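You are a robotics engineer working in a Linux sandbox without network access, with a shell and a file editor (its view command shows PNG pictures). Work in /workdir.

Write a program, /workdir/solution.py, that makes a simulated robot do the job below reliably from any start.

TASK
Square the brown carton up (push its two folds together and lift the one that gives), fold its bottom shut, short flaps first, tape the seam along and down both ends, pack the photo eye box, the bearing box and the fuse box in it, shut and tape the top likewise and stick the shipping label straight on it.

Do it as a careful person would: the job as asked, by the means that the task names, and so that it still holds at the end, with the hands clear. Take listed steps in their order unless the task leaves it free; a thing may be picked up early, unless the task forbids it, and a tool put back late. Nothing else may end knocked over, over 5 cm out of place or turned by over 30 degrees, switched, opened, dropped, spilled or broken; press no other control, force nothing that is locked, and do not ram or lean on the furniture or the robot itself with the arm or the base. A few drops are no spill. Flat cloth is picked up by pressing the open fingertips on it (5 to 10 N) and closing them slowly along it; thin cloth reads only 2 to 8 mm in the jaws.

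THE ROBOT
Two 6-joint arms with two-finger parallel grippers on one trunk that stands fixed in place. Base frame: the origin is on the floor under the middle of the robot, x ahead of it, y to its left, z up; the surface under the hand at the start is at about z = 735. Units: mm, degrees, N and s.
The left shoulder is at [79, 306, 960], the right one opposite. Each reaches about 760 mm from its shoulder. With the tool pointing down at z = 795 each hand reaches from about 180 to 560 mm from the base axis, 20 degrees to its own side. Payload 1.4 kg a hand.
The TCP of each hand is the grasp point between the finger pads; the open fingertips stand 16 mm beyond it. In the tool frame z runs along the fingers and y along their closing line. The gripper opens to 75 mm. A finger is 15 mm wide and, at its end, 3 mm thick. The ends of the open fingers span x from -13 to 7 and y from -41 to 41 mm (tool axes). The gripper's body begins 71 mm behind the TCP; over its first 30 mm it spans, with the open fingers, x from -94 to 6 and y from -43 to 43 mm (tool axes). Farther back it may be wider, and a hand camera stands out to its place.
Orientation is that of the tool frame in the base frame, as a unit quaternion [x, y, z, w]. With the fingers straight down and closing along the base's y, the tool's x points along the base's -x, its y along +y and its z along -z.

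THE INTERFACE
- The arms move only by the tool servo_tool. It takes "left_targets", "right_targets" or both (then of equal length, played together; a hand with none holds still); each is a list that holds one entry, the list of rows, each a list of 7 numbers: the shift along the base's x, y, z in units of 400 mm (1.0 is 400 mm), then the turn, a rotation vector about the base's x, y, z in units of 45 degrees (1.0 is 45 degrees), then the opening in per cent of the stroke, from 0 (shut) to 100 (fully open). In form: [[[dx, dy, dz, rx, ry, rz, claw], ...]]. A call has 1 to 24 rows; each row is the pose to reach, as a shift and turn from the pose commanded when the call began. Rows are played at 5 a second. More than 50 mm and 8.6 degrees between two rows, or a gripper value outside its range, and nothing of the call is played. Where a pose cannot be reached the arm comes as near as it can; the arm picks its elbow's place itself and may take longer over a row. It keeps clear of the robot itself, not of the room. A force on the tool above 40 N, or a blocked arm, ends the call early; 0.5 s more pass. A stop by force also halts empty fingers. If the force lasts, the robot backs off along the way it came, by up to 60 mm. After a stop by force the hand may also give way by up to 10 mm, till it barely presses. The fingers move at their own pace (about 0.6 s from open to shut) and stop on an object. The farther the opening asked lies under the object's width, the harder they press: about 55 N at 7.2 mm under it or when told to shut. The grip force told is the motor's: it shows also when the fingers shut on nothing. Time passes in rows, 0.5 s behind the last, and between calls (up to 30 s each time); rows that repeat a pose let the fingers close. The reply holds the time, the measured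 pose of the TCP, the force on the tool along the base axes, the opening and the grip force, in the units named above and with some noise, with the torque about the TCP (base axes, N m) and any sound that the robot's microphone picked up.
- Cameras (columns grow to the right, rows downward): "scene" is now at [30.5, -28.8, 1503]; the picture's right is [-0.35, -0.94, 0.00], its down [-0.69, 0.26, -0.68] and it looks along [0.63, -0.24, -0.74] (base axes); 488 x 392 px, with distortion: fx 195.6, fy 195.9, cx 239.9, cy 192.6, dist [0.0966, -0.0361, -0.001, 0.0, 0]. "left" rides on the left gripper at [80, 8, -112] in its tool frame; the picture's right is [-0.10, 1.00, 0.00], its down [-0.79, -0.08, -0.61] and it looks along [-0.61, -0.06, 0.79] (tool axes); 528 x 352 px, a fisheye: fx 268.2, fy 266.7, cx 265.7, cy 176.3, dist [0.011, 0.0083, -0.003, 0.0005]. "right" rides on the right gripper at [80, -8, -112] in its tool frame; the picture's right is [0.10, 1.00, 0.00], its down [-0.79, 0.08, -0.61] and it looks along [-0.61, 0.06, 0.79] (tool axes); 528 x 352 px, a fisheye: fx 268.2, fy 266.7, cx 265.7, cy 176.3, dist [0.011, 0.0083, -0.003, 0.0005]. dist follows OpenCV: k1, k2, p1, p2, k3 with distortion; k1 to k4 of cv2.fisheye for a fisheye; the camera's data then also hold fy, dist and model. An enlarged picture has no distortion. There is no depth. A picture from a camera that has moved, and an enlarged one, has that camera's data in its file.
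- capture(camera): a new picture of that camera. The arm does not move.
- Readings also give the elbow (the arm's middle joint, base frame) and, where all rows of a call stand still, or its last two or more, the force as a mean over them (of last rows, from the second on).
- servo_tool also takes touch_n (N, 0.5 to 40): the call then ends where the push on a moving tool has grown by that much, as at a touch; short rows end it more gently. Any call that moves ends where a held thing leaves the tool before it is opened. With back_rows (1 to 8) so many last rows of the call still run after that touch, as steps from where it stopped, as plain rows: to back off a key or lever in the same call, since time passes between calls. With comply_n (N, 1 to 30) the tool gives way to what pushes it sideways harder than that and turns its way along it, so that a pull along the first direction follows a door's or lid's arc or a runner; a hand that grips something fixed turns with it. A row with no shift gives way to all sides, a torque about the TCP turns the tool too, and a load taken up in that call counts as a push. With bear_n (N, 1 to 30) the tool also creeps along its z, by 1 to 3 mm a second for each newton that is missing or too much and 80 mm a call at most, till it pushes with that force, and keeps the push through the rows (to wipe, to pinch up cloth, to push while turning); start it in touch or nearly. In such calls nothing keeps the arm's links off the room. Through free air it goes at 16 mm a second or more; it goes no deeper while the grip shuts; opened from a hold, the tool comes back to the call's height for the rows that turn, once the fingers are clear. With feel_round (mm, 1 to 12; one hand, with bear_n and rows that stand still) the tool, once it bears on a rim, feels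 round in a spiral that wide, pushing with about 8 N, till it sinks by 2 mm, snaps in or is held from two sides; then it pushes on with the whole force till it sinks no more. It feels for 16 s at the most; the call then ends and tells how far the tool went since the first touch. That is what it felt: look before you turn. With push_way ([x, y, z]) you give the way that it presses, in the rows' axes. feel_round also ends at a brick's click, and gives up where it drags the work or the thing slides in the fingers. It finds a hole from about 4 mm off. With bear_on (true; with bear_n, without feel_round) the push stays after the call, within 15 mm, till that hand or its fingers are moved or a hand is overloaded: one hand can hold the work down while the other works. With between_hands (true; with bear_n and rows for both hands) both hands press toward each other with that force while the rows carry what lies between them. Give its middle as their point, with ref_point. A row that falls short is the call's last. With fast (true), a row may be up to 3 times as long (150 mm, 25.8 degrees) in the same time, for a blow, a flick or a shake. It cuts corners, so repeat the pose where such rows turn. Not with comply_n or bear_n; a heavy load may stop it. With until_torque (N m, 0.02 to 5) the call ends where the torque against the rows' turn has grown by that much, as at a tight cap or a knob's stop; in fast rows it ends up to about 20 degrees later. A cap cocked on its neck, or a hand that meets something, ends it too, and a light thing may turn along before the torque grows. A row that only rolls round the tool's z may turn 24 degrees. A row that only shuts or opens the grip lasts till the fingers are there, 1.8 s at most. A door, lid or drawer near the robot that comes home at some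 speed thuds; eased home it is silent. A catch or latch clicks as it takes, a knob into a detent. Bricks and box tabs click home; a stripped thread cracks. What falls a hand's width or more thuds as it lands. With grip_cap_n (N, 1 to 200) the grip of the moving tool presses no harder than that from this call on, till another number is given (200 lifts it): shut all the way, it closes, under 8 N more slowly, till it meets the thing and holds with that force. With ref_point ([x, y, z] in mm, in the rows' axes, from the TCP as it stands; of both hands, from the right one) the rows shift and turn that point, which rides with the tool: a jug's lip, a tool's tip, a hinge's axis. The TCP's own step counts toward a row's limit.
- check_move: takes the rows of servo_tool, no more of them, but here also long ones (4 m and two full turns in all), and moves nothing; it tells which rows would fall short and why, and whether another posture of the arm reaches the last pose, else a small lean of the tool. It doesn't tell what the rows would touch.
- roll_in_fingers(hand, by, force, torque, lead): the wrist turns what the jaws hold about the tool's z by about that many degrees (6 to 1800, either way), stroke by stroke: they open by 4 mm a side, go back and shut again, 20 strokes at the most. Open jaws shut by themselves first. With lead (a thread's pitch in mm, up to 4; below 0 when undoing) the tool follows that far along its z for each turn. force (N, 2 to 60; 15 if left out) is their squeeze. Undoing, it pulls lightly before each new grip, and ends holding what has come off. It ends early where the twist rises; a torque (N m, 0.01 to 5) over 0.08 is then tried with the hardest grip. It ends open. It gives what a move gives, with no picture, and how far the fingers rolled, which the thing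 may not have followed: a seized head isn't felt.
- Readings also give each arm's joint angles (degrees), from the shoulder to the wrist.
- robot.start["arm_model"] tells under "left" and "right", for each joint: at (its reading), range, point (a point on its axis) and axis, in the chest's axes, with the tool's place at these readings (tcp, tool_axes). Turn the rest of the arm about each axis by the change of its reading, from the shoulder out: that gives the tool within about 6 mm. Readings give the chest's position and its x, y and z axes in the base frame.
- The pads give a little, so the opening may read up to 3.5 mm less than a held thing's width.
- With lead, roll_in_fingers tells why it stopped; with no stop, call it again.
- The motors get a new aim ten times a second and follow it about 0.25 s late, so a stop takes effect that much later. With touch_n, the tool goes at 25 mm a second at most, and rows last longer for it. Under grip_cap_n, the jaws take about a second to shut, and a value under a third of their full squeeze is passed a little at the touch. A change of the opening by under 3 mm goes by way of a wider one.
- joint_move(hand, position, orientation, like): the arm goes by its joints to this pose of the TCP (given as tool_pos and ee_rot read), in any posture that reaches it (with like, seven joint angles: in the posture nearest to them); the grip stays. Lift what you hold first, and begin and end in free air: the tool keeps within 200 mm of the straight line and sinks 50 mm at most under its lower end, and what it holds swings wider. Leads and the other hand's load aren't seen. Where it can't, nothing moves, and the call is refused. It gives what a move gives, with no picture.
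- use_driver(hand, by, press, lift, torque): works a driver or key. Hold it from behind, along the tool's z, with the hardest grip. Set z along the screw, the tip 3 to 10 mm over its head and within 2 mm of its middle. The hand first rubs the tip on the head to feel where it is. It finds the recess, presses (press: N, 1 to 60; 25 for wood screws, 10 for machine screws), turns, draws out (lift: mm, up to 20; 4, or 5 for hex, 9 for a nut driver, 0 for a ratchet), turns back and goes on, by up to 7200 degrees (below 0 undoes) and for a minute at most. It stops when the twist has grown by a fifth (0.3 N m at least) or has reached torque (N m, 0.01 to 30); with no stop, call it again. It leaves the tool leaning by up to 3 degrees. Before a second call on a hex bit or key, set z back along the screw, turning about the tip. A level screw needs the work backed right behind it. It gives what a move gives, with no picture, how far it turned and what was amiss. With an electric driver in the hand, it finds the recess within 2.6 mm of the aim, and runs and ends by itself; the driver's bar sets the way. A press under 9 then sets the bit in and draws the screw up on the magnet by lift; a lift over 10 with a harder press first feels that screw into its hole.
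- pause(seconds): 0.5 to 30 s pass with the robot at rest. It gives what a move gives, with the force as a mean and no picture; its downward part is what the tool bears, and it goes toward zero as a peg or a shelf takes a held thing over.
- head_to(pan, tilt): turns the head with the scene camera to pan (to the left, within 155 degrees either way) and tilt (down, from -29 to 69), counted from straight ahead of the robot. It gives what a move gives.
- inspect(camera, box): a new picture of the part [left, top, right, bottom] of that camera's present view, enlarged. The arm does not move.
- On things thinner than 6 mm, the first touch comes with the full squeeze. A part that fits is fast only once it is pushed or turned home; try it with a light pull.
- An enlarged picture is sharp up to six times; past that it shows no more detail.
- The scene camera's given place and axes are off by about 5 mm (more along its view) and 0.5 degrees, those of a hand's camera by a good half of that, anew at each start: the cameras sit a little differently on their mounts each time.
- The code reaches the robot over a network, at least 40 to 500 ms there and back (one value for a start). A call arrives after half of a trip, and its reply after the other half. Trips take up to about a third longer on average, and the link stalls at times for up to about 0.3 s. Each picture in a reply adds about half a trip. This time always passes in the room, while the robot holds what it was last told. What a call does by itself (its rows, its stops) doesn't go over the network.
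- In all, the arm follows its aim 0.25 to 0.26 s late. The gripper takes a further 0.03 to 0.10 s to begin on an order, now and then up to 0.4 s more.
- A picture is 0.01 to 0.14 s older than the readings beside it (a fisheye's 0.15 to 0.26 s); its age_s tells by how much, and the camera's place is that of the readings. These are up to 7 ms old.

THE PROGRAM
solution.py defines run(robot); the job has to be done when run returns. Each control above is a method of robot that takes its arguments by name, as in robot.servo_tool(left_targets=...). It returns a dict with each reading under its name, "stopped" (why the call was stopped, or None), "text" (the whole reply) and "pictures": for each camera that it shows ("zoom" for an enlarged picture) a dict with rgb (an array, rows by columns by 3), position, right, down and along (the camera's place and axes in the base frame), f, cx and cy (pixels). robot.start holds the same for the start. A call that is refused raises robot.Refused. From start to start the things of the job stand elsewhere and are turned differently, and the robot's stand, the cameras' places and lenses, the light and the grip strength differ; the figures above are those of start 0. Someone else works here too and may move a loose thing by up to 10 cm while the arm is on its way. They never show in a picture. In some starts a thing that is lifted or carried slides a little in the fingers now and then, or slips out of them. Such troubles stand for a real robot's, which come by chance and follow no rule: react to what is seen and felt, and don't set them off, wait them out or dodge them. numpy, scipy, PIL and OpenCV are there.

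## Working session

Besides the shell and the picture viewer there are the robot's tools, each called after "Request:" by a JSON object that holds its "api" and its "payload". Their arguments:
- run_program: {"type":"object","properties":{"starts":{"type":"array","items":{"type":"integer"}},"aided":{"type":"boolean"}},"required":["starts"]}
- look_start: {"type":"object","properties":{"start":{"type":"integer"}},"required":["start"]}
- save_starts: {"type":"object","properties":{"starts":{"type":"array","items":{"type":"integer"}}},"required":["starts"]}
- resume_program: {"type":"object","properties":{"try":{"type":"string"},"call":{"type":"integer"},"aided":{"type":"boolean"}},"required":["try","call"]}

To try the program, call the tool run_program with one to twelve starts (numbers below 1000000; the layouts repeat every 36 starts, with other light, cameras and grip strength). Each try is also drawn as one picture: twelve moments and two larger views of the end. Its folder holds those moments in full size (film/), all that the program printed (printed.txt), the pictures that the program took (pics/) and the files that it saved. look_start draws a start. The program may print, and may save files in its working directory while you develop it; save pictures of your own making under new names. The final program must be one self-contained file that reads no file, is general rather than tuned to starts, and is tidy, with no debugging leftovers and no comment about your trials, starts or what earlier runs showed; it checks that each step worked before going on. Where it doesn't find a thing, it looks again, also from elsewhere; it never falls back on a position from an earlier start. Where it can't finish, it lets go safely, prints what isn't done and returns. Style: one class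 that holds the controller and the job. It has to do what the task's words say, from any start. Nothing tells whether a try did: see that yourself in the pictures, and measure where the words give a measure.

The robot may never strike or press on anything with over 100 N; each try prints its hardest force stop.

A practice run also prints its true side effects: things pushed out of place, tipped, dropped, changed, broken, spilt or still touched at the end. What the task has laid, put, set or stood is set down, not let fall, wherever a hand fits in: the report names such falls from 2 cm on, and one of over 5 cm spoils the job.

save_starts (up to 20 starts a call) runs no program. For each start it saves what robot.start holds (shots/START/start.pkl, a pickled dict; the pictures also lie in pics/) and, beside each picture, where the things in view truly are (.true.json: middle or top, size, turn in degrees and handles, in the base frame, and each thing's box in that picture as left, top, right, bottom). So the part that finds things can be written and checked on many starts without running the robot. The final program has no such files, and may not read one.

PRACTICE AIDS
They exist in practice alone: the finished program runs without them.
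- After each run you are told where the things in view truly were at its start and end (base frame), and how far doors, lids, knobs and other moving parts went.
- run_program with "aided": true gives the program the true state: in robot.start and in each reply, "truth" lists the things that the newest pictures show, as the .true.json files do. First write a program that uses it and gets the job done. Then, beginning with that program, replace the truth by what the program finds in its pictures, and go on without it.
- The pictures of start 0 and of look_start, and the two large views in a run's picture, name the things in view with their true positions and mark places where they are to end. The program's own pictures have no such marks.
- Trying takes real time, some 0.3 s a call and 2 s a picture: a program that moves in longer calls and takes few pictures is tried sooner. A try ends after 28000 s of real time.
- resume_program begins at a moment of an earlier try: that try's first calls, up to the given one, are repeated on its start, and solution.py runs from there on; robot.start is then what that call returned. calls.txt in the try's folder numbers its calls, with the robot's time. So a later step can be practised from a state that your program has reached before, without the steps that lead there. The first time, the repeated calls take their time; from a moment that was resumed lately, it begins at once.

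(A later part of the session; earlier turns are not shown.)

```bash
cd /workdir && cat src/g_job.py
```

```text
    # ------------------------------------------------------------ handling

    def retry(self, work, *arguments, tries=3):
        """Does a piece of work; if it fails, the hands let go and it begins again."""
        for left in range(tries, 0, -1):
            try:
                work(*arguments)
                break
            except (RuntimeError, self.robot.Refused):
                if left == 1:
                    raise
                self.doubt = 3.
                self.let_go()
        self.doubt = 0.

    def let_go(self):
        """Puts back what the hands hold, and takes them clear. A hand that can't move yet is tried again after the other."""
        carton, low = self.blocks(['carton']), [*SIDE]
        for hand in low * 2:
            if self.opening(hand) < 1.5:
                self.loads[hand] = EMPTY
            tip = self.tip(hand)
            over = [corners[7, 2] + 45 - tip[2, 3] for corners in carton if gap(origin(tip), corners) < 10]
            width = 0 if self.loads[hand].weight else min(75, self.opening(hand) + 12)
            if hand in low:
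                with suppress(RuntimeError, self.robot.Refused):
                    self.follow({hand: way(shift(z=np.array([0, max(60 * (tip[2, 3] < 1000), *over, 0)])) @ tip, width)})
                    low.remove(hand)
        for hand in sorted(SIDE, key=lambda hand: self.loads[hand].weight):
            with suppress(RuntimeError, self.robot.Refused):
                if self.loads[hand].weight:
                    self.set_down(hand, *self.returns[hand])
                self.stand_back(hands=[hand])
        self.cap = FIRM

    def grasp(self, hand, name, phases, load, width, cap):
        """Picks a thing up; width is what it measures between the fingers. Its home is kept till it is set down."""
        self.approach({hand: phases})
        offset = on_table(*self.confirm(hand, name)) @ inverse(on_table(*self.places[name]))
        _, down, shut, lift = (moved(offset, whole) for whole in phases)
        self.follow({hand: down})
        if length(self.miss(hand, down)) > 9:
            raise RuntimeError(f'the hand did not get round the {name}')
        self.cap = cap
        self.follow({hand: shut}, hold=5)
        if abs(self.opening(hand) - width) > 6:
            raise RuntimeError(f'the {name} is not in the fingers')
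        place = self.places.pop(name)
        home = self.homes.setdefault(name, place)
        back = on_table(*home) @ inverse(on_table(*place)) @ np.concatenate([lift.poses[::-1], shut.poses])
        self.loads[hand], self.returns[hand] = load, (name, leaving(back, down.widths[0]), home)
        self.follow({hand: lift})
        if abs(self.opening(hand) - width) > 6:
            raise RuntimeError(f'the {name} slipped')

    def set_down(self, hand, name, phases, place=None):
        """Sets down what the hand holds; place is where that then lies on the table. If it catches, it is tried to each side."""
        width, meant = self.opening(hand), phases
        self.approach({hand: [part(phases[0], slice(-1))]})
        for aside in (0, 8, -8):
            phases = [moved(shift(*aside * meant[0].poses[-1, :2, 0]), whole) for whole in meant]
            self.follow({hand: part(phases[0], slice(-3 if aside else -1, None))}, 8, 2)
            height = self.tip(hand)[2, 3] - meant[0].poses[-1, 2, 3]
            if height < 11:
                break
        if abs(self.opening(hand) - width) > 6:
            raise RuntimeError(f'the {name} slipped')
        if height > 42:
            raise RuntimeError(f'the {name} does not go down')
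        self.loads[hand] = EMPTY
        del self.homes[name]
        if place is not None:
            self.places[name] = place
        self.phase({hand: phases}, 1, hold=3)
        self.phase({hand: phases}, 2, 22, 0)
        self.cap = FIRM

    def clutter(self, name, frames):
        """The cost of a box's lying at these frames, for what is near it and the table's edges."""
        balls, radius = floor_balls(HULLS[name][0] * (1, 1.5, 1))
        edge = np.minimum(frames[..., 0, 3] - self.near, self.left - frames[..., 1, 3]).min(-1) - 45
        return self.hindrance(carry(frames, balls), radius, np.inf) + dread(edge, 8)

    def shift_box(self, name, drawback):
        """Carries a box to the spot on the table with the least drawback; if no hand gets round it, it is only pushed free."""
        self.stand_back()
        self.refind(name)
        grips, options = box_grips(name), []
        with self.reaching_for(name) as start:
            picks = [self.effort([(hand, picking(name, grip))], start) for hand, grip in grips]
            for k in np.argsort(picks)[:4]:
                hand, grip = grips[k]

                def cost(spots):
                    return (self.effort([(hand, putting(name, grip))], spots) + self.clutter(name, on_table(*spots.T)[:, None])
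                            + drawback(spots) + length(spots[:, :2] - HANDY) / 100)
                if picks[k] < 12:
                    spot, total = search(cost, (self.near + 110, 100, start[2]), (90, 130, 120), 120)
                    options.append((total + picks[k], k, spot, self.plan(hand, picking(name, grip), start),
                                    self.plan(hand, putting(name, grip), spot)))
        if not options:
            return self.push_box(name)
        _, k, spot, pick, put = min(options)
        hand, grip = grips[k]
        self.grasp(hand, name, pick, box_load(name, grip), BOXES[name][1][1], GENTLE)
        self.set_down(hand, name, put, spot)

    def push_box(self, name):
        """Pushes a box to where a hand gets round it."""
        options = []
        with self.reaching_for(name) as start:
            for direction in range(0, 360, 90):
                spots = start + np.outer(range(30, 151, 20), (cos(start[2] + direction), sin(start[2] + direction), 0))
                picks = [self.effort([(hand, picking(name, grip))], spots) for hand, grip in box_grips(name)]
                gains = (np.min(picks, 0).clip(0, 30) + length(spots - start) / 40 + length(spots[:, :2] - HANDY) / 40
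                         + self.clutter(name, between(start, spots, (.4, .7, 1))))
                for hand in SIDE:
                    costs = gains + self.effort([(hand, pushing(name, direction))], start, spots)
                    options.append((costs.min() + self.doubt * self.random.random(), hand, direction, spots[costs.argmin()]))
            _, hand, direction, spot = min(options)
            phases = self.plan(hand, pushing(name, direction), start, spot)
        self.approach({hand: [urged(phases[0], 1)]}, 12)
        self.places[name] = spot

    def facing(self, yaw):
        """The carton's place, with that one of its two like directions that is nearer to yaw."""
        x, y, now = self.places['carton']
        self.places['carton'] = np.array([x, y, yaw + wrap(now - yaw, 180)])
        return self.places['carton']

    def slide(self, goal):
        """Slides the folded carton toward a place, with a fingertip of each hand on it."""
        start, hull = self.places['carton'], bounds(self.shape)
        points = block(np.linspace(hull[0, 0] + 28, hull[7, 0] - 28, 5), np.linspace(hull[0, 1] + 28, hull[7, 1] - 28, 4), [0])
        actions, choices = [sliding(x, y) for x, y, _ in points], []
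        apart = length(points[:, None] - points)
        lopsided = length((points[:, None] + points)[..., :2] / 2 - hull.mean(0)[:2])
        for share in np.array((1, .6, .3)) * min(1, 40 / (abs(goal[2] - start[2]) + .1)):
            stop = start + share * (goal - start)
            left, right = (np.array([self.rate(hand, action, start, stop).min() for action in actions]) for hand in SIDE)
            leftward = (lambda ys: ys[:, None] - ys)(carry(between(start, stop, [.5])[0], points)[:, 1])
            costs = left[:, None] + right + dread(apart - 60, 40) + dread(leftward - 110, 20) + lopsided / 12 + 12 * (1 - share)
            choices.append((costs.min(), share, stop, np.unravel_index(costs.argmin(), costs.shape)))
        _, _, stop, chosen = min(choices)
        self.approach({hand: [urged(*self.plan(hand, actions[k], start, stop), 2.3)] for hand, k in zip(SIDE, chosen)}, 14)
        self.places['carton'] = stop

    def drag(self, goal):
        """Drags the open carton toward a place by one of its long flaps."""
        start, action = self.places['carton'], dragging(self.middle)
        stops = np.vstack([goal, *(start + share * (goal - start) + block((0, -30), (0, -45, 45), [0]) for share in (.75, .5, .3))])
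        costs = np.array([self.effort([(hand, action)], start, stops) for hand in SIDE])
        costs += self.crowding(bounds(self.shape), start, stops) + 16 * labour(goal - stops) / labour(goal - start)
        side, k = np.unravel_index(costs.argmin(), costs.shape)
        hand, stop = [*SIDE][side], stops[k]
        plans = {hand: self.plan(hand, action, start, stop)}
        self.approach(plans)
        self.cap = GENTLE
        self.phase(plans, 1, hold=5)
        if not 1 < self.opening(hand) < 9:
            raise RuntimeError('the flap is not in the fingers')
        self.follow({hand: urged(plans[hand][2], 1.5)}, 12, 2)
        self.places['carton'] = stop
        self.phase(plans, 3, hold=3)
        self.cap = FIRM
        self.phase(plans, 4, 25, 0)

    def shove(self, goal):
        """Takes the carton toward a place between both hands, whatever its flaps are like."""
        start = self.places['carton']
        motion = shift(), CARTON_WIDTH / 2 + BOARD, self.middle, self.middle, 0
        shares = np.array((1, .75, .5, .3)) * min(1, 35 / (abs(goal[2] - start[2]) + .1))
        stops = start + np.outer(shares, goal - start)
        stop = stops[np.argmin(self.effort(self.both(tipping, *motion), start, stops) - 16 * shares)]
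        self.squeeze(motion, stop, self.shape, friction=1)

    def squeeze(self, motion, goal, shape, friction=0):
        """Both hands squeeze the carton, carry out a motion that leaves it at goal in this shape, and let go."""
        plans = {hand: self.plan(hand, action, self.places['carton'], goal) for hand, action in self.both(tipping, *motion)}
        self.approach(plans)
        self.phase(plans, 1, 8, 2)
        if self.span() < 2 * motion[1] - 25:
            raise RuntimeError('the carton is not between the hands')
        self.follow({hand: urged(phases[2], friction) for hand, phases in plans.items()}, 15)
        self.places['carton'], self.shape = goal, shape
        self.phase(plans, 3, 12, 0)

    def bring(self, works, yaw, move, wishes=lambda places: 0):
        """Moves the carton, and boxes that are in the way, till works cost little; it is to point about at yaw."""
        hull = bounds(self.shape)
        for content in range(2, 11):
            start = self.places['carton']

            def cost(places, boxes=3):
                return (self.effort(works, places, boxes=boxes) + wishes(places) + self.crowding(hull, start, places, boxes)
                        + dread(50 - abs(places[:, 2] - yaw), 3))
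            goal, least = search(cost, (*start[:2], yaw), (60, 70, 14))
            if cost(start[None])[0] < least + content:
                goal = start
            total, blame = cost(goal[None], np.inf)[0], {}
            for name in set(BOXES) & set(self.places):
                place = self.places.pop(name)
                blame[name], self.places[name] = total - cost(goal[None], np.inf)[0], place
            if max([0, *blame.values()]) > 4 + content:
                self.retry(self.shift_box, max(blame, key=blame.get), self.intrusion(works, hull, start, goal))
            elif goal is start:
                return
            else:
                move(goal)
            self.measure()

    def intrusion(self, works, hull, start, goal):
        """The drawback of a box at any spots, for the carton's way to goal and for the hands at their works there."""
        floor, radius = floor_balls(hull)
        balls = [(middle, radius) for middle in carry(between(start, goal, (.5, .75, 1)), floor).reshape(-1, 3)]
        for hand, action, *load in works:
            whole = chain(action[self.rate(hand, action, goal, None, *load, boxes=0).argmin()][1])
            for middles in hand_balls(on_table(*goal) @ whole.poses, whole.widths, np.vstack([FINGER_BALLS, HAND_BALLS])):
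                balls += zip(middles, np.r_[FINGER_BALLS[:, 3], HAND_BALLS[:, 3]])
        low = np.array([(*middle[:2], radius) for middle, radius in balls if middle[2] - radius < TABLE + 60])
        return lambda spots: dread((length(spots[:, None, :2] - low[:, :2]) - low[:, 2]).min(1) - 55, 20)

    def tip_over(self, motion, earlier, later, next_works):
        """Gives the carton a quarter turn, from one shape into another and to where the next works cost little."""
        if self.measure(earlier, later):
            return
        start, works, hull = self.places['carton'], self.both(tipping, *motion), bounds(earlier + later)
        goal = search(lambda places: self.effort(works, start, places) + self.effort(next_works, places, boxes=3)
                      + self.crowding(hull, start, places), start, (35, 45, 8))[0]
        self.squeeze(motion, goal, later)
        if self.measure(later, earlier):
            raise RuntimeError('the carton did not turn over')

    # ------------------------------------------------------------ the steps

    def both(self, action, *arguments):
        return [(hand, action(hand, *arguments)) for hand in SIDE]

    def span(self):
        return length(origin(self.tip('left')) - origin(self.tip('right')))

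    def clear_table(self):
        """Takes the boxes to the left, where the standing carton will not shut them in."""
        for name in [*BOXES] * 2:
            if name not in self.places or self.places[name][1] < 0:
                self.shift_box(name, lambda spots: dread(spots[:, 1] - 20, 35))

    def square_up(self):
        """Opens the carton and holds it beyond square, for so long that it springs back to square."""
        for height in (8.5, 10, 7, 9.3, 7.8, 11, 8.5):
            self.measure_corner()
            if 88.5 < self.corner < 98:
                return
            if self.corner < 10:
                self.shape = SHAPES['carton']
                self.bring(self.both(squaring, 'right', FLAT) + self.both(tipping, *STAND_UP), -90, self.slide)
            pusher = 'right' if self.corner < 90 else 'left'
            corner = min(self.corner, 180 - self.corner)
            plans = {hand: self.plan(hand, action) for hand, action in self.both(squaring, pusher, corner, height)}
            self.approach(plans)
            if corner > 10:
                self.follow({hand: chain(phases[2:5]) for hand, phases in plans.items()}, 20, 0)
            elif not self.break_open(plans):
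                continue
            self.shape = lying_shape(80)
            self.phase(plans, 5, 12, 2)
            self.phase(plans, 6, 25, 0)
            self.phase({pusher: plans[pusher]}, 7, 10)
            self.reading = self.robot.pause(seconds=WALL_HOLD if pusher == 'right' else .5)
            self.phase({pusher: plans[pusher]}, 8, 18, 0)
        raise RuntimeError('the carton does not stay square')

    def break_open(self, plans):
        """Pushes the folds of the folded carton together and lifts one. If it does not give, the hands leave it."""
        self.phase(plans, 1, 4, 3)
        for hand in SIDE:
            if abs(self.tip(hand)[2, 3] - TABLE) < 6:
                self.touches[hand].append(self.bent_joints(hand))
                self.fit_arm(hand)
        self.follow({'left': plans['left'][2], 'right': part(plans['right'][0], [-1])}, 6)
        rise = self.trim('right', plans['right'][2], Z, .9)
        self.follow({'left': part(plans['left'][3], [0]), 'right': moved(rise, part(plans['right'][3], [0]))}, 10, 2)
        flat = self.span()
        if flat > CARTON_LENGTH + CARTON_WIDTH - 12:
            self.follow({'left': plans['left'][3], 'right': moved(rise, plans['right'][3])}, 10, 2)
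            self.phase(plans, 4, 6, 3)
            if 8 < flat - self.span() < 40:
                return True
            self.follow({hand: part(chain(phases[:5]), [14, 12, 10, 8, 6]) for hand, phases in plans.items()}, 15)
        self.follow({hand: part(chain(phases[:5]), [4, 3, 1, 0]) for hand, phases in plans.items()}, 15)
        return False

    def stand_up(self):
        self.tip_over(STAND_UP, lying_shape(self.corner), standing(UPSIDE_DOWN), self.both(creasing, UPSIDE_DOWN))

    def lay_on_end(self):
        self.facing(0)
        self.tip_over(LAY_ON_END, standing(UPSIDE_DOWN, SHUT, (SHUT, SHUT)), ON_END, self.both(tipping, *SET_UPRIGHT))

    def set_upright(self):
        self.tip_over(SET_UPRIGHT, ON_END, standing(UPRIGHT), [])
        self.middle = UPRIGHT

    def fold_short_flaps(self):
        self.measure()
        works = self.both(creasing, self.middle)
        self.facing(-90)
        self.bring(works, -90, self.drag)
        plans = {hand: self.plan(hand, action) for hand, action in works}
        self.approach(plans)
        self.phase(plans, 1, 15)
        self.reading = self.robot.pause(seconds=FLAP_HOLD)
        self.phase(plans, 2, 20, 0)
        if self.measure(standing(self.middle, SHUT), standing(self.middle)):
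            raise RuntimeError('the short flaps stay up')

    def choose_gun_grip(self):
        """The hand's pose on the gun, and the phases of taking it."""
        options = list(styles({33: 0, 27: 1, 40: 2, 47: 6}, {-45: 0, -65: 3, -90: 8}, {0: 0, 7: 2, 14: 5}))
        action = [(cost, taking(shift(z=GUN_REST) @ gun_grip(*style), 52, 100)) for cost, style in options]
        with self.reaching_for('tape gun') as place:
            best = self.choose(self.rate('right', action, place))
            return gun_grip(*options[best][1][:2]), self.plan('right', [action[best]], place)

    def tape_shut(self):
        """Folds the long flaps, holds them with the left hand and tapes them with the right."""
        self.facing(0)
        states = [*itertools.product((0, SPRUNG), repeat=2), (SHUT, SHUT)] if self.doubt else [(0, 0)]
        rests = states[self.measure(*(standing(self.middle, SHUT, state) for state in states))]
        self.stand_back(PARKED, ['right'])
        self.refind('tape gun')
        grip, _ = self.choose_gun_grip()
        seam, side = holding(self.middle)
        folds = [(hand, folding(hand, self.middle, rest)) for hand, rest in zip(SIDE, rests)]
        works = folds + [('left', seam), ('left', side), ('right', taping(self.middle, grip), gun_load(grip))]
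        works += self.both(tipping, *LAY_ON_END) * (self.middle == UPSIDE_DOWN)
        self.bring(works, 10, self.shove if any(rests) else self.drag)
        seam, side = self.plan('left', seam), self.plan('left', side)
        self.fold_long_flaps({hand: self.plan(hand, action) for hand, action in folds}, seam[0])
        grip, pick = self.choose_gun_grip()
        self.grasp('right', 'tape gun', pick, gun_load(grip), 22, FIRM)
        self.roll_tape(self.plan('right', taping(self.middle, grip), load=self.loads['right']), seam, side)
        self.stand_back(hands=['left'])
        self.set_down('right', *self.returns['right'])
        self.measure()
        if self.tape_cover() < .8:
            raise RuntimeError('the seam is not taped')
        self.laid = set()

    def fold_long_flaps(self, plans, hold):
        """Both hands fold a flap; then the left one goes on to hold both down."""
        self.approach(plans)
        self.phase(plans, 1, 9, 2)
        if max(length(self.miss(hand, plans[hand][1])) for hand in SIDE) > 18:
            raise RuntimeError('the long flaps do not shut')
        self.shape = standing(self.middle, SHUT, (SHUT, SHUT))
        self.reading = self.robot.pause(seconds=8.)
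        self.follow({'left': chain([plans['left'][2], hold])}, 15, 2)
        if abs(self.miss('left', hold)[2] - 3) > 8:
            raise RuntimeError('the long flaps do not lie flat')
        self.phase({'right': plans['right']}, 2, 22, 0)

    def roll_tape(self, tape, seam, side):
        """Runs the gun over the carton; the left hand gives way once the tape holds the flaps."""
        self.approach({'right': tape})
        tape[1] = moved(self.trim('right', part(tape[0], [-1]), 1, 4), tape[1])
        for k, hold in enumerate((seam[0], seam[0], side[0], side[0]), 1):
            if k == 3:
                self.follow({'left': chain([seam[1], hold])}, 15)
            if length(self.miss('left', hold)) > 25:
                raise RuntimeError('the left hand has slipped off the carton')
            if 'rip' in self.roll(tape[k], hold):
                self.laid.add(k)
            if k not in self.laid:
                raise RuntimeError('the tape does not run')
        any('snap' in self.roll(part(tape[5], [k]), side[0]) for k in range(len(tape[5].poses)))
        self.follow({'right': tape[6], 'left': side[1]}, 20)

    def roll(self, tape, hold):
        """The gun follows a way while the left hand holds the carton against it. Gives what was heard."""
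        self.heard = ''
        forces = hold.forces[-1] - .8 * tape.forces * (1, 1, 0)
        self.follow({'right': tape, 'left': way(hold.poses[-1], hold.widths[-1], forces)}, 11)
        return self.heard
```

```bash
cd /workdir && cat src/c_shapes.py src/f_look.py
```

```text
# ---------------------------------------------------------------- the things of the job

BOARD, CARTON_LENGTH, CARTON_WIDTH, FLAP, SLOT = 3.4, 220., 150., 75., 2.6
HALF_HEIGHTS = (51., 47.5, 51., 47.5)               # of the walls; the long ones come first and third
UPRIGHT, UPSIDE_DOWN = 54.4, 126.                    # heights of the carton's middle on its bottom and on its open top
FLAT = 2.2                                           # angle between the walls of the folded carton
BOXES = {'photo eye box': ('blue', (98., 48., 38.)), 'bearing box': ('green', (54., 54., 30.)),
         'fuse box': ('yellow', (66., 40., 26.))}
LABEL_LENGTH, LABEL_WIDTH, FEEDER_HEIGHT = 114., 76., 75.


def block(xs, ys, zs):
    return np.array(list(itertools.product(xs, ys, zs)), float)


def drum(x, y, radius, zs, sides=24):
    angles = np.arange(sides) * 360 / sides
    return np.concatenate([np.column_stack([x + radius * cos(angles), y + radius * sin(angles), z + 0 * angles])
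                           for z in zs])


def placed(pose, shape):
    return [(colour, carry(pose, corners)) for colour, corners in shape]


def carton_shape(corner=90., upper=(0, 0, 0, 0), lower=(0, 0, 0, 0)):
    """The carton round its middle, x along its length; corner is the angle between its walls."""
    parts, across = [], np.array([cos(corner), sin(corner), 0]) * CARTON_WIDTH / 2
    for k, half in enumerate(HALF_HEIGHTS):
        middle, width = (X * CARTON_LENGTH / 2, CARTON_WIDTH) if k % 2 else (-across, CARTON_LENGTH)
        wall = turn(Z, 180 * (k // 2)) @ shift(*middle) @ turn(Z, corner * (k % 2))
        parts.append(carry(wall, block((-width / 2, width / 2), (-BOARD, 0), (-half, half))))
        flap = block((SLOT - width / 2, width / 2 - SLOT), (-BOARD, 0), (0, FLAP))
        parts.append(carry(wall @ shift(z=half) @ turn(X, -upper[k]), flap))
        parts.append(carry(wall @ turn(Y, 180) @ shift(z=half) @ turn(X, -lower[k]), flap))
    return [('card', corners) for corners in parts]


def lying_shape(corner):
    """The carton on its lower long wall, round that wall's middle; x points to the folding side."""
    rise = shift(cos(corner) * CARTON_WIDTH / 2, 0, BOARD + sin(corner) * CARTON_WIDTH / 2)
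    return placed(rise @ turn(X, 90), carton_shape(corner))


def standing(middle, short=0, long=(0, 0)):
    """The carton with its upper flaps at these angles, the left long one first; middle is UPRIGHT or UPSIDE_DOWN."""
    return placed(shift(z=middle), carton_shape(90, (long[1], short, long[0], short), [90 * (middle == UPRIGHT)] * 4))


SHUT, SPRUNG = 90, 48                                # angles of a flap that is held down and of one let go again
ON_END = placed(shift(z=CARTON_LENGTH / 2 + BOARD) @ turn(Y, 90), carton_shape(upper=[90] * 4))


def box_shape(name):
    colour, (long, wide, high) = BOXES[name]
    return [(colour, block((-long / 2, long / 2), (-wide / 2, wide / 2), (0, high)))]


# x points from the free end of the label to its far end
LABEL = [('white', block((-LABEL_LENGTH / 2, LABEL_LENGTH / 2), (-LABEL_WIDTH / 2, LABEL_WIDTH / 2), [FEEDER_HEIGHT]))]


# The tape gun's x runs from its handle to its roller, and its z along the roller.
GUN_REST = 29.                                       # height of its middle when it lies on the table
ROLLER, ROLLER_RADIUS = np.array([141.5, -50.5, 0]), 12.
GUN = [('red', np.vstack([block((-150, -21.5), (-28.5, -7.5), (-14, 14)), block((-148, -23.5), (-26, -10), (-16, 16))])),
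       ('amber', drum(38, 8.5, 53.5, (-24.4, 24.4))), ('black', drum(*ROLLER[:2], 11.5, (-25, 25), 12))]

LEAFLET_FACE = shift(-96.5) @ turn(Y, 29) @ turn(Y, -90)
LEAFLET_PICTURES = np.array([[218, 151, 0], [228, 50, 0], [230, -50, 0], [232, -149, 0], [137, 150, 0], [140, 50, 0],
                             [130, -50, 0], [52, 100, 0], [58, -101, 0]], float)
LEAFLET = [('card', carry(LEAFLET_FACE, drum(x, y, 30, [0], 8))) for x, y, _ in LEAFLET_PICTURES]


def ring(x, y, z, middle=0):
    """Eight points round a rectangle."""
    return np.delete(block((middle - x, middle, middle + x), (-y, 0, y), [z]), 4, 0)


def box_marks(name):
    colour, (long, wide, high) = BOXES[name]
    return [(colour, ring(long / 2 - 4, wide / 2 - 4, high), 1), (colour, ring(long / 2 + 30, wide / 2 + 30, high), -1)]


# What to look for from above: a colour, points of the thing, and whether it shows there or not.
MARKS = {
    'carton': [('card', ring(173, 114, 10, 75), 1), ('card', ring(200, 140, 10, 75), -1)],
    'tape gun': [('amber', drum(38, 8.5, 46, [53], 8), .5), ('red', block((-135, -90, -45, 38), [-16], [45]), .5),
                 ('red', block((-135, -90), (-75, 40), [45]), -.5), ('amber', drum(38, 8.5, 95, [53], 8), -.5)],
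    'label': [('white', ring(42, 28, FEEDER_HEIGHT), 1), ('white', block((0, 35, 70), (-49, 49), [FEEDER_HEIGHT]), -.75),
              ('white', block([72], (-20, 20), [FEEDER_HEIGHT]), -.25)],
    'leaflet': [('card', carry(LEAFLET_FACE, LEAFLET_PICTURES), 1.3),
                ('card', carry(LEAFLET_FACE, LEAFLET_PICTURES + [0, -56, 0]), -.7),
                ('card', carry(LEAFLET_FACE, block((35, 70), (-175, -20, 20, 175), [0])), -.6)],
    **{name: box_marks(name) for name in BOXES}}
SHAPES = {'carton': lying_shape(FLAT), 'tape gun': placed(shift(z=GUN_REST), GUN), 'label': LABEL, 'leaflet': LEAFLET,
          **{name: box_shape(name) for name in BOXES}}


def scan(view, marks, xs, ys, yaws):
    """How well marks fit at best within these ranges, up to about 1, and at which place (x, y, yaw)."""
    step, border = 4, 80
    xs, ys = (np.arange(low - step * border, high + step * border, step) for low, high in (xs, ys))
    maps = {(colour, z): from_above(view, cv2.blur(tint(view, colour), (3, 3)), TABLE + z, xs, ys)
            for colour, z in {(colour, round(z, -1)) for colour, points, _ in marks for z in points[:, 2]}}
    best = 0., (0., 0., 0.)
    for yaw in yaws:
        score = 0
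        for colour, points, weight in marks:
            for x, y, z in carry(turn(Z, yaw), points):
                i, j = round(x / step), round(y / step)
                score = score + weight / len(points) * maps[colour, round(z, -1)][border + i:i - border, border + j:j - border]
        i, j = np.unravel_index(np.nan_to_num(score).argmax(), score.shape)
        if score[i, j] > best[0]:
            best = score[i, j], (xs[border + i], ys[border + j], yaw)
    return best


def table_edges(view):
    """The x of the table's near edge, or of what hides it, and the y of its left edge."""
    def last_rise(light):
        rises = np.ma.masked_invalid(np.log(light[6:] / light[:-6]))
        strength = np.array([np.percentile(row.compressed(), 30) if row.count() > 15 else 0 for row in rises])
        return np.nonzero(strength >= min(.3, .7 * strength.max()))[0][-1]
    grey = np.where(tint(view, 'card') > .6, np.nan, view['light'])
    xs, ys = np.arange(120, 460, 2.), np.arange(620, 150, -2.)
    near = xs[last_rise(from_above(view, grey, TABLE, xs, np.arange(-450, 240, 6.)))]
    return near, ys[last_rise(from_above(view, grey, TABLE, np.arange(near + 30, 800, 6), ys).T)]


def settle(view, name, place):
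    """The place of a thing on the table, refined in a close view, and how well it fits."""
    def shape(values):
        return placed(on_table(*values), SHAPES[name])
    if name != 'label':
        place = climb(lambda values: agreement(view, shape(values)), place, (6, 6, 6))[0]
    return fit(lambda values: [(view, shape(values))], place, (10, 10, 10), (24, 12, 8, 4, 2, 2))[:2]


def slot_light(view, place):
    """How light the folded carton is where the slots between its flaps should be."""
    slots = carry(on_table(*place), block(range(32, 50, 2), np.r_[-120:-55:4, 58:120:4], [9]))
    return sample(view['light'], project(view, slots), 255).reshape(9, -1).mean(1).min()


    # ------------------------------------------------------------ looking

    def scene_view(self, picture):
        view = view_of(picture)
        return dict(view, pose=view['pose'] @ self.scene_error)

    def hand_view(self, hand):
        """A picture of a hand's camera; the arm must have been at rest."""
        picture = self.robot.capture(camera=hand)['pictures'][hand]
        return dict(view_of(picture), pose=self.tip(hand) @ self.mounts[hand] @ nudge(self.errors[hand][9:]))

    def turn_head(self, pan):
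        self.reading = self.robot.head_to(pan=pan, tilt=56.)
        self.scene = self.scene_view(self.robot.capture(camera='scene')['pictures']['scene'])

    def zoom(self, point, size):
        """An enlarged picture, size mm wide, round a point."""
        whole = np.array(self.scene['light'].shape[::-1])
        half = size / 2 * self.scene['f'] / length(point - origin(self.scene['pose'])) * whole / whole[0]
        middle = np.clip(project(self.scene, np.array(point, float)), half, whole - half)
        box = np.r_[middle - half, middle + half].astype(int).tolist()
        return self.scene_view(self.robot.inspect(camera='scene', box=box)['pictures']['zoom'])

    def overviews(self):
        """Views of the whole table, set after set: from the head, from the head turned, and from the hands."""
        for pan in (-15., -35., 10.):
            self.turn_head(pan)
            yield [self.scene, self.zoom((480, 130, TABLE), 800), self.zoom((520, -400, TABLE), 900)]
        self.stand_back()
        self.reading = self.robot.pause(seconds=1.)
        views = [self.hand_view(hand) for hand in SIDE]
        self.stand_back(PARKED)
        yield views

    def close_up(self, name, place, view=None):
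        """Refines a thing's place in this or an enlarged picture. Gives the picture, or None if it is not there."""
        middle = carry(on_table(*place), bounds(SHAPES[name])).mean(0)
        view = view or self.zoom(middle, CLOSE_UP.get(name, 320))
        if name == 'leaflet':
            self.places[name] = np.array(place)
            return view
        if name == 'carton':
            opposite = (*(2 * middle[:2] - place[:2]), place[2] + 180)
            place = min((settle(view, name, guess)[0] for guess in (place, opposite)), key=lambda guess: slot_light(view, guess))
        place, share = settle(view, name, place)
        if share > .45:
            self.places[name] = np.array([*place[:2], wrap(place[2])])
            return view

    def find(self, names):
        """Searches the table for these things, and gives a close picture of each."""
        self.stand_back(PARKED)
        found = {}
        for views in self.overviews():
            if not self.places:
                self.near, self.left = table_edges(self.scene)
            for name in set(names) - set(found):
                xs = 560 if name == 'leaflet' else 150, 1000
                scans = [scan(view, MARKS[name], xs, (-850, self.left), YAWS.get(name, range(0, 180, 6))) for view in views]
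                (score, place), view = max(zip(scans, views), key=lambda pair: pair[0][0])
                view = score > .4 and (self.close_up(name, place) or view.get('model') == 'fisheye' and self.close_up(name, place, view))
                if view:
                    found[name] = view
            if len(found) == len(names):
                return found
        raise RuntimeError('not found: ' + ', '.join(set(names) - set(found)))

    def hidden(self, name):
        """Whether the carton hides a thing from the head."""
        ray = np.linspace((*self.places[name][:2], TABLE), origin(self.scene['pose']), 60)
        return name != 'carton' and gap(ray, self.blocks(['carton'])[0]).min() < 25

    def refind(self, name):
        """Looks at a thing where it was, and searches for it if it has gone."""
        if name not in self.places or not (self.close_up(name, self.places[name]) or self.hidden(name)):
            self.find([name])

    def survey(self):
        """Finds everything, and from the things' known sizes how the head camera sits on its mount."""
        views = self.find(list(MARKS))
        del views['leaflet']

        def model(values):
            return [(dict(view, pose=view['pose'] @ nudge(values[:6])), placed(on_table(*place), SHAPES[name]))
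                    for (name, view), place in zip(views.items(), values[6:].reshape(-1, 3))]
        start = np.concatenate([np.zeros(6), *(self.places[name] for name in views)])
        values = fit(model, start, [5, 7, 9, .5, .5, .5] + [30, 30, 10] * len(views), (8, 8, 4, 2, 2))[0]
        self.scene_error = self.scene_error @ nudge(values[:6])
        self.places.update(zip(views, values[6:].reshape(-1, 3)))

    def view_points(self, hand, count=8):
        """Postures, as unlike as can be, in which a hand's camera sees much of what is on the table."""
        random, tries = np.random.default_rng(1), 3000
        carton = carry(on_table(*self.places['carton']), bounds(self.shape)).mean(0)
        others = np.mean([(*self.places[name][:2], TABLE) for name in (*BOXES, 'label')], 0)
        poses = (aim(random.uniform(-70, 70, tries) - 30 * SIDE[hand], random.uniform(-5, 45, tries))
                 @ turn(X, random.uniform(-35, 35, tries)) @ turn(Z, random.uniform(-50, 50, tries)))
        camera = (carton + (others - carton) * (.55 if hand == 'left' else .05) + random.normal(0, 20, (tries, 3))
                  - direct(poses, (-.35, 0, .94)) * random.uniform(280, 400, (tries, 1)))
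        poses[:, :3, 3] = camera - direct(poses, origin(self.mounts[hand]))
        joints, frames, room = self.posture(hand, poses)
        middles, radii = self.arm_balls(frames, np.zeros(tries), np.vstack([FINGER_BALLS, HAND_BALLS]))
        margin = np.min([(gap(middles, corners) - radii).min(-1) for corners in self.blocks(self.places)], 0)
        margin = np.minimum(margin, self.body_margin(frames, middles, radii))
        joints = joints[(room > 8) & (margin > 55) & (origin(poses)[:, 2] > TABLE + 120) & (poses[:, 2, 2] < -.55)][:150]
        chosen = joints[:1]
        while len(chosen) < count:
            chosen = np.vstack([chosen, joints[length((joints[:, None] - chosen) * (2, 1, 1, 1, 1, .7)).min(1).argmax()]])
        return chosen[np.argsort(chosen[:, 5])]

    def fit_arm(self, hand):
        """Fits the errors of an arm to where its camera was seen to be and where it touched the table."""
        joints, cameras, weights = map(np.array, zip(*self.sightings[hand]))
        usual = np.array([1, 1, 1, 5, 5, 3, 20, 20, 20, 2.5, 2.5, 4, .35, .35, .35])

        def misses(errors):
            poses = inverse(cameras) @ true_pose(hand, joints, errors) @ self.mounts[hand] @ nudge(errors[9:])
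            heights = [(true_pose(hand, touch, errors)[2, 3] - TABLE - 1.2) / .3 for touch in self.touches[hand]]
            return np.concatenate([*(weight @ six_of(pose) for weight, pose in zip(weights, poses)), heights, errors / usual])
        self.errors[hand] = least_squares(misses, self.errors[hand], loss='soft_l1', f_scale=2).x

    def calibrate(self):
        """The arms are not where they read: each camera is located from the things in several postures."""
        before = dict(self.places)
        shape = [piece for name in set(MARKS) - {'leaflet'} for piece in placed(on_table(*self.places[name]), SHAPES[name])]
        for hand in SIDE:
            self.sightings[hand] = []
            for joints in self.view_points(hand):
                self.travel({hand: np.r_[joints, 0]})
                self.reading = self.robot.pause(seconds=.5)
                pose, share, information = locate(self.hand_view(hand), shape)
                if share > .4:
                    doubt = 4 * inverse(information + 1e-6 * np.eye(6)) + np.diag(np.repeat((.7, .15), 3) ** 2)
                    self.sightings[hand].append((self.bent_joints(hand), pose, np.linalg.cholesky(inverse(doubt)).T))
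            self.stand_back(PARKED, [hand])
        for name in ('carton', 'tape gun', *BOXES):
            self.refind(name)
        if length(self.places['carton'] - before['carton']) > 4 or min(map(len, self.sightings.values())) < 5:
            raise RuntimeError('the hands could not be located')
        for hand in SIDE:
            self.fit_arm(hand)

    def carton_looks(self):
        """Pictures of the carton, each with places to look for it: where it was, then all round, then from the side."""
        place = self.places['carton']
        middle = carry(on_table(*place), bounds(self.shape)).mean(0)
        self.stand_back()
        yield self.zoom(middle, 620), place[None]
        self.stand_back(PARKED)
        for pan in (-15., -30.):
            self.turn_head(pan)
            yield self.zoom(middle, 900), place + block(range(-120, 121, 40), range(-120, 121, 40), (-40, -20, 0, 20, 40))

    @staticmethod
    def match(view, shape, guesses, angle):
        """The place and angle near these with which shape(values) suits a picture best, and the share of its outline met."""
        values = max(([*guess, angle] for guess in guesses), key=lambda values: agreement(view, shape(values)))
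        values = climb(lambda values: agreement(view, shape(values)), values, (10, 10, 6, 8))[0]
        return fit(lambda values: [(view, shape(values))], values, [10] * 4, (16, 8, 4, 2, 2))[:2]

    def measure(self, *shapes):
        """Measures the carton, which may be askew, and tells which of these shapes it has; without any, it has kept its own."""
        shapes = shapes or [self.shape]
        for view, guesses in self.carton_looks():
            matches = [self.match(view, lambda values: placed(on_table(*values[:3]) @ shear(values[3]), shape), guesses, 0)
                       for shape in shapes]
            best = int(np.argmax([share for _, share in matches]))
            if matches[best][1] > .35:
                self.places['carton'], self.shape, self.sight = matches[best][0][:3], shapes[best], view
                return best
        raise RuntimeError('the carton is not as it should be')

    def measure_corner(self):
        """Measures the lying carton and the angle between its walls."""
        def shape(values):
            return placed(on_table(*values[:3]), lying_shape(values[3]))
        for view, guesses in self.carton_looks():
            values, share = max((self.match(view, shape, guesses, corner) for corner in (8, 45, 90)), key=lambda pair: pair[1])
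            if share > .35:
                self.places['carton'], self.corner = values[:3], max(values[3], FLAT)
                self.shape = lying_shape(self.corner)
                return
        raise RuntimeError('the carton is not as it should be')

    def confirm(self, hand, name):
        """Checks with the camera of the hand that has come for a thing that it still lies there, and where exactly."""
        self.reading = self.robot.pause(seconds=.5)
        view = self.hand_view(hand)
        place, share, _ = fit(lambda values: [(view, placed(on_table(*values), SHAPES[name]))], self.places[name], (4, 4, 3), (8, 4, 2, 2))
        if share < .25:
            del self.places[name]
            raise RuntimeError(f'the {name} is no longer where it was')
        return place

    def on_top(self):
        return on_table(*self.places['carton']) @ shift(z=self.middle + HALF_HEIGHTS[0] + BOARD)

    def tape_cover(self):
        """The share of the seam that looks more deeply coloured than the card beside it, in the last picture of the carton."""
        points = carry(self.on_top(), block(range(-100, 101, 5), (-52, -7, 7, 52), [0]))
        depth = sample(self.sight['chroma'].real, project(self.sight, points)).reshape(-1, 4)
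        return np.mean(depth[:, 1:3].min(1) - depth[:, ::3].min(1) > .2)

    def label_on_top(self):
        """The label's place on the carton in the last picture of that, or None."""
        def shape(values):
            return placed(self.on_top() @ shift(*values[:2], -FEEDER_HEIGHT) @ turn(Z, values[2]), LABEL)
        guesses = block(range(-40, 41, 10), range(-45, 46, 10), (-15, 0, 15))
        pale = np.clip(1 - self.sight['chroma'].real / .35, 0, 1)
        scores = [cv2.mean(pale, paint(self.sight, shape(values)))[0] for values in guesses]
        view = dict(self.sight, tints={'white': pale})
        place = fit(lambda values: [(view, shape(values))], guesses[np.argmax(scores)], (10, 10, 10), (12, 8, 4, 2, 2))[0]
        return place if max(scores) > .6 else None

    def seen_inside(self, name):
        """Looks into the carton for a box, with the hand that gets over it best."""
        above = [(cost, [way(shift(z=230) @ aim(*style))]) for cost, style in styles(dict.fromkeys(range(0, 360, 30), 0), {0: 0, 20: 1})]
        hand = min(SIDE, key=lambda hand: self.effort([(hand, above)], self.places['carton']))
        self.approach({hand: self.plan(hand, above)})
        self.reading = self.robot.pause(seconds=.5)
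        view = self.hand_view(hand)
        points = carry(on_table(*self.places['carton']), block(range(-105, 106, 5), range(-70, 71, 5), [35]))
        return (sample(tint(view, BOXES[name][0]), project(view, points)) > .5).sum() * 25 > 300
```

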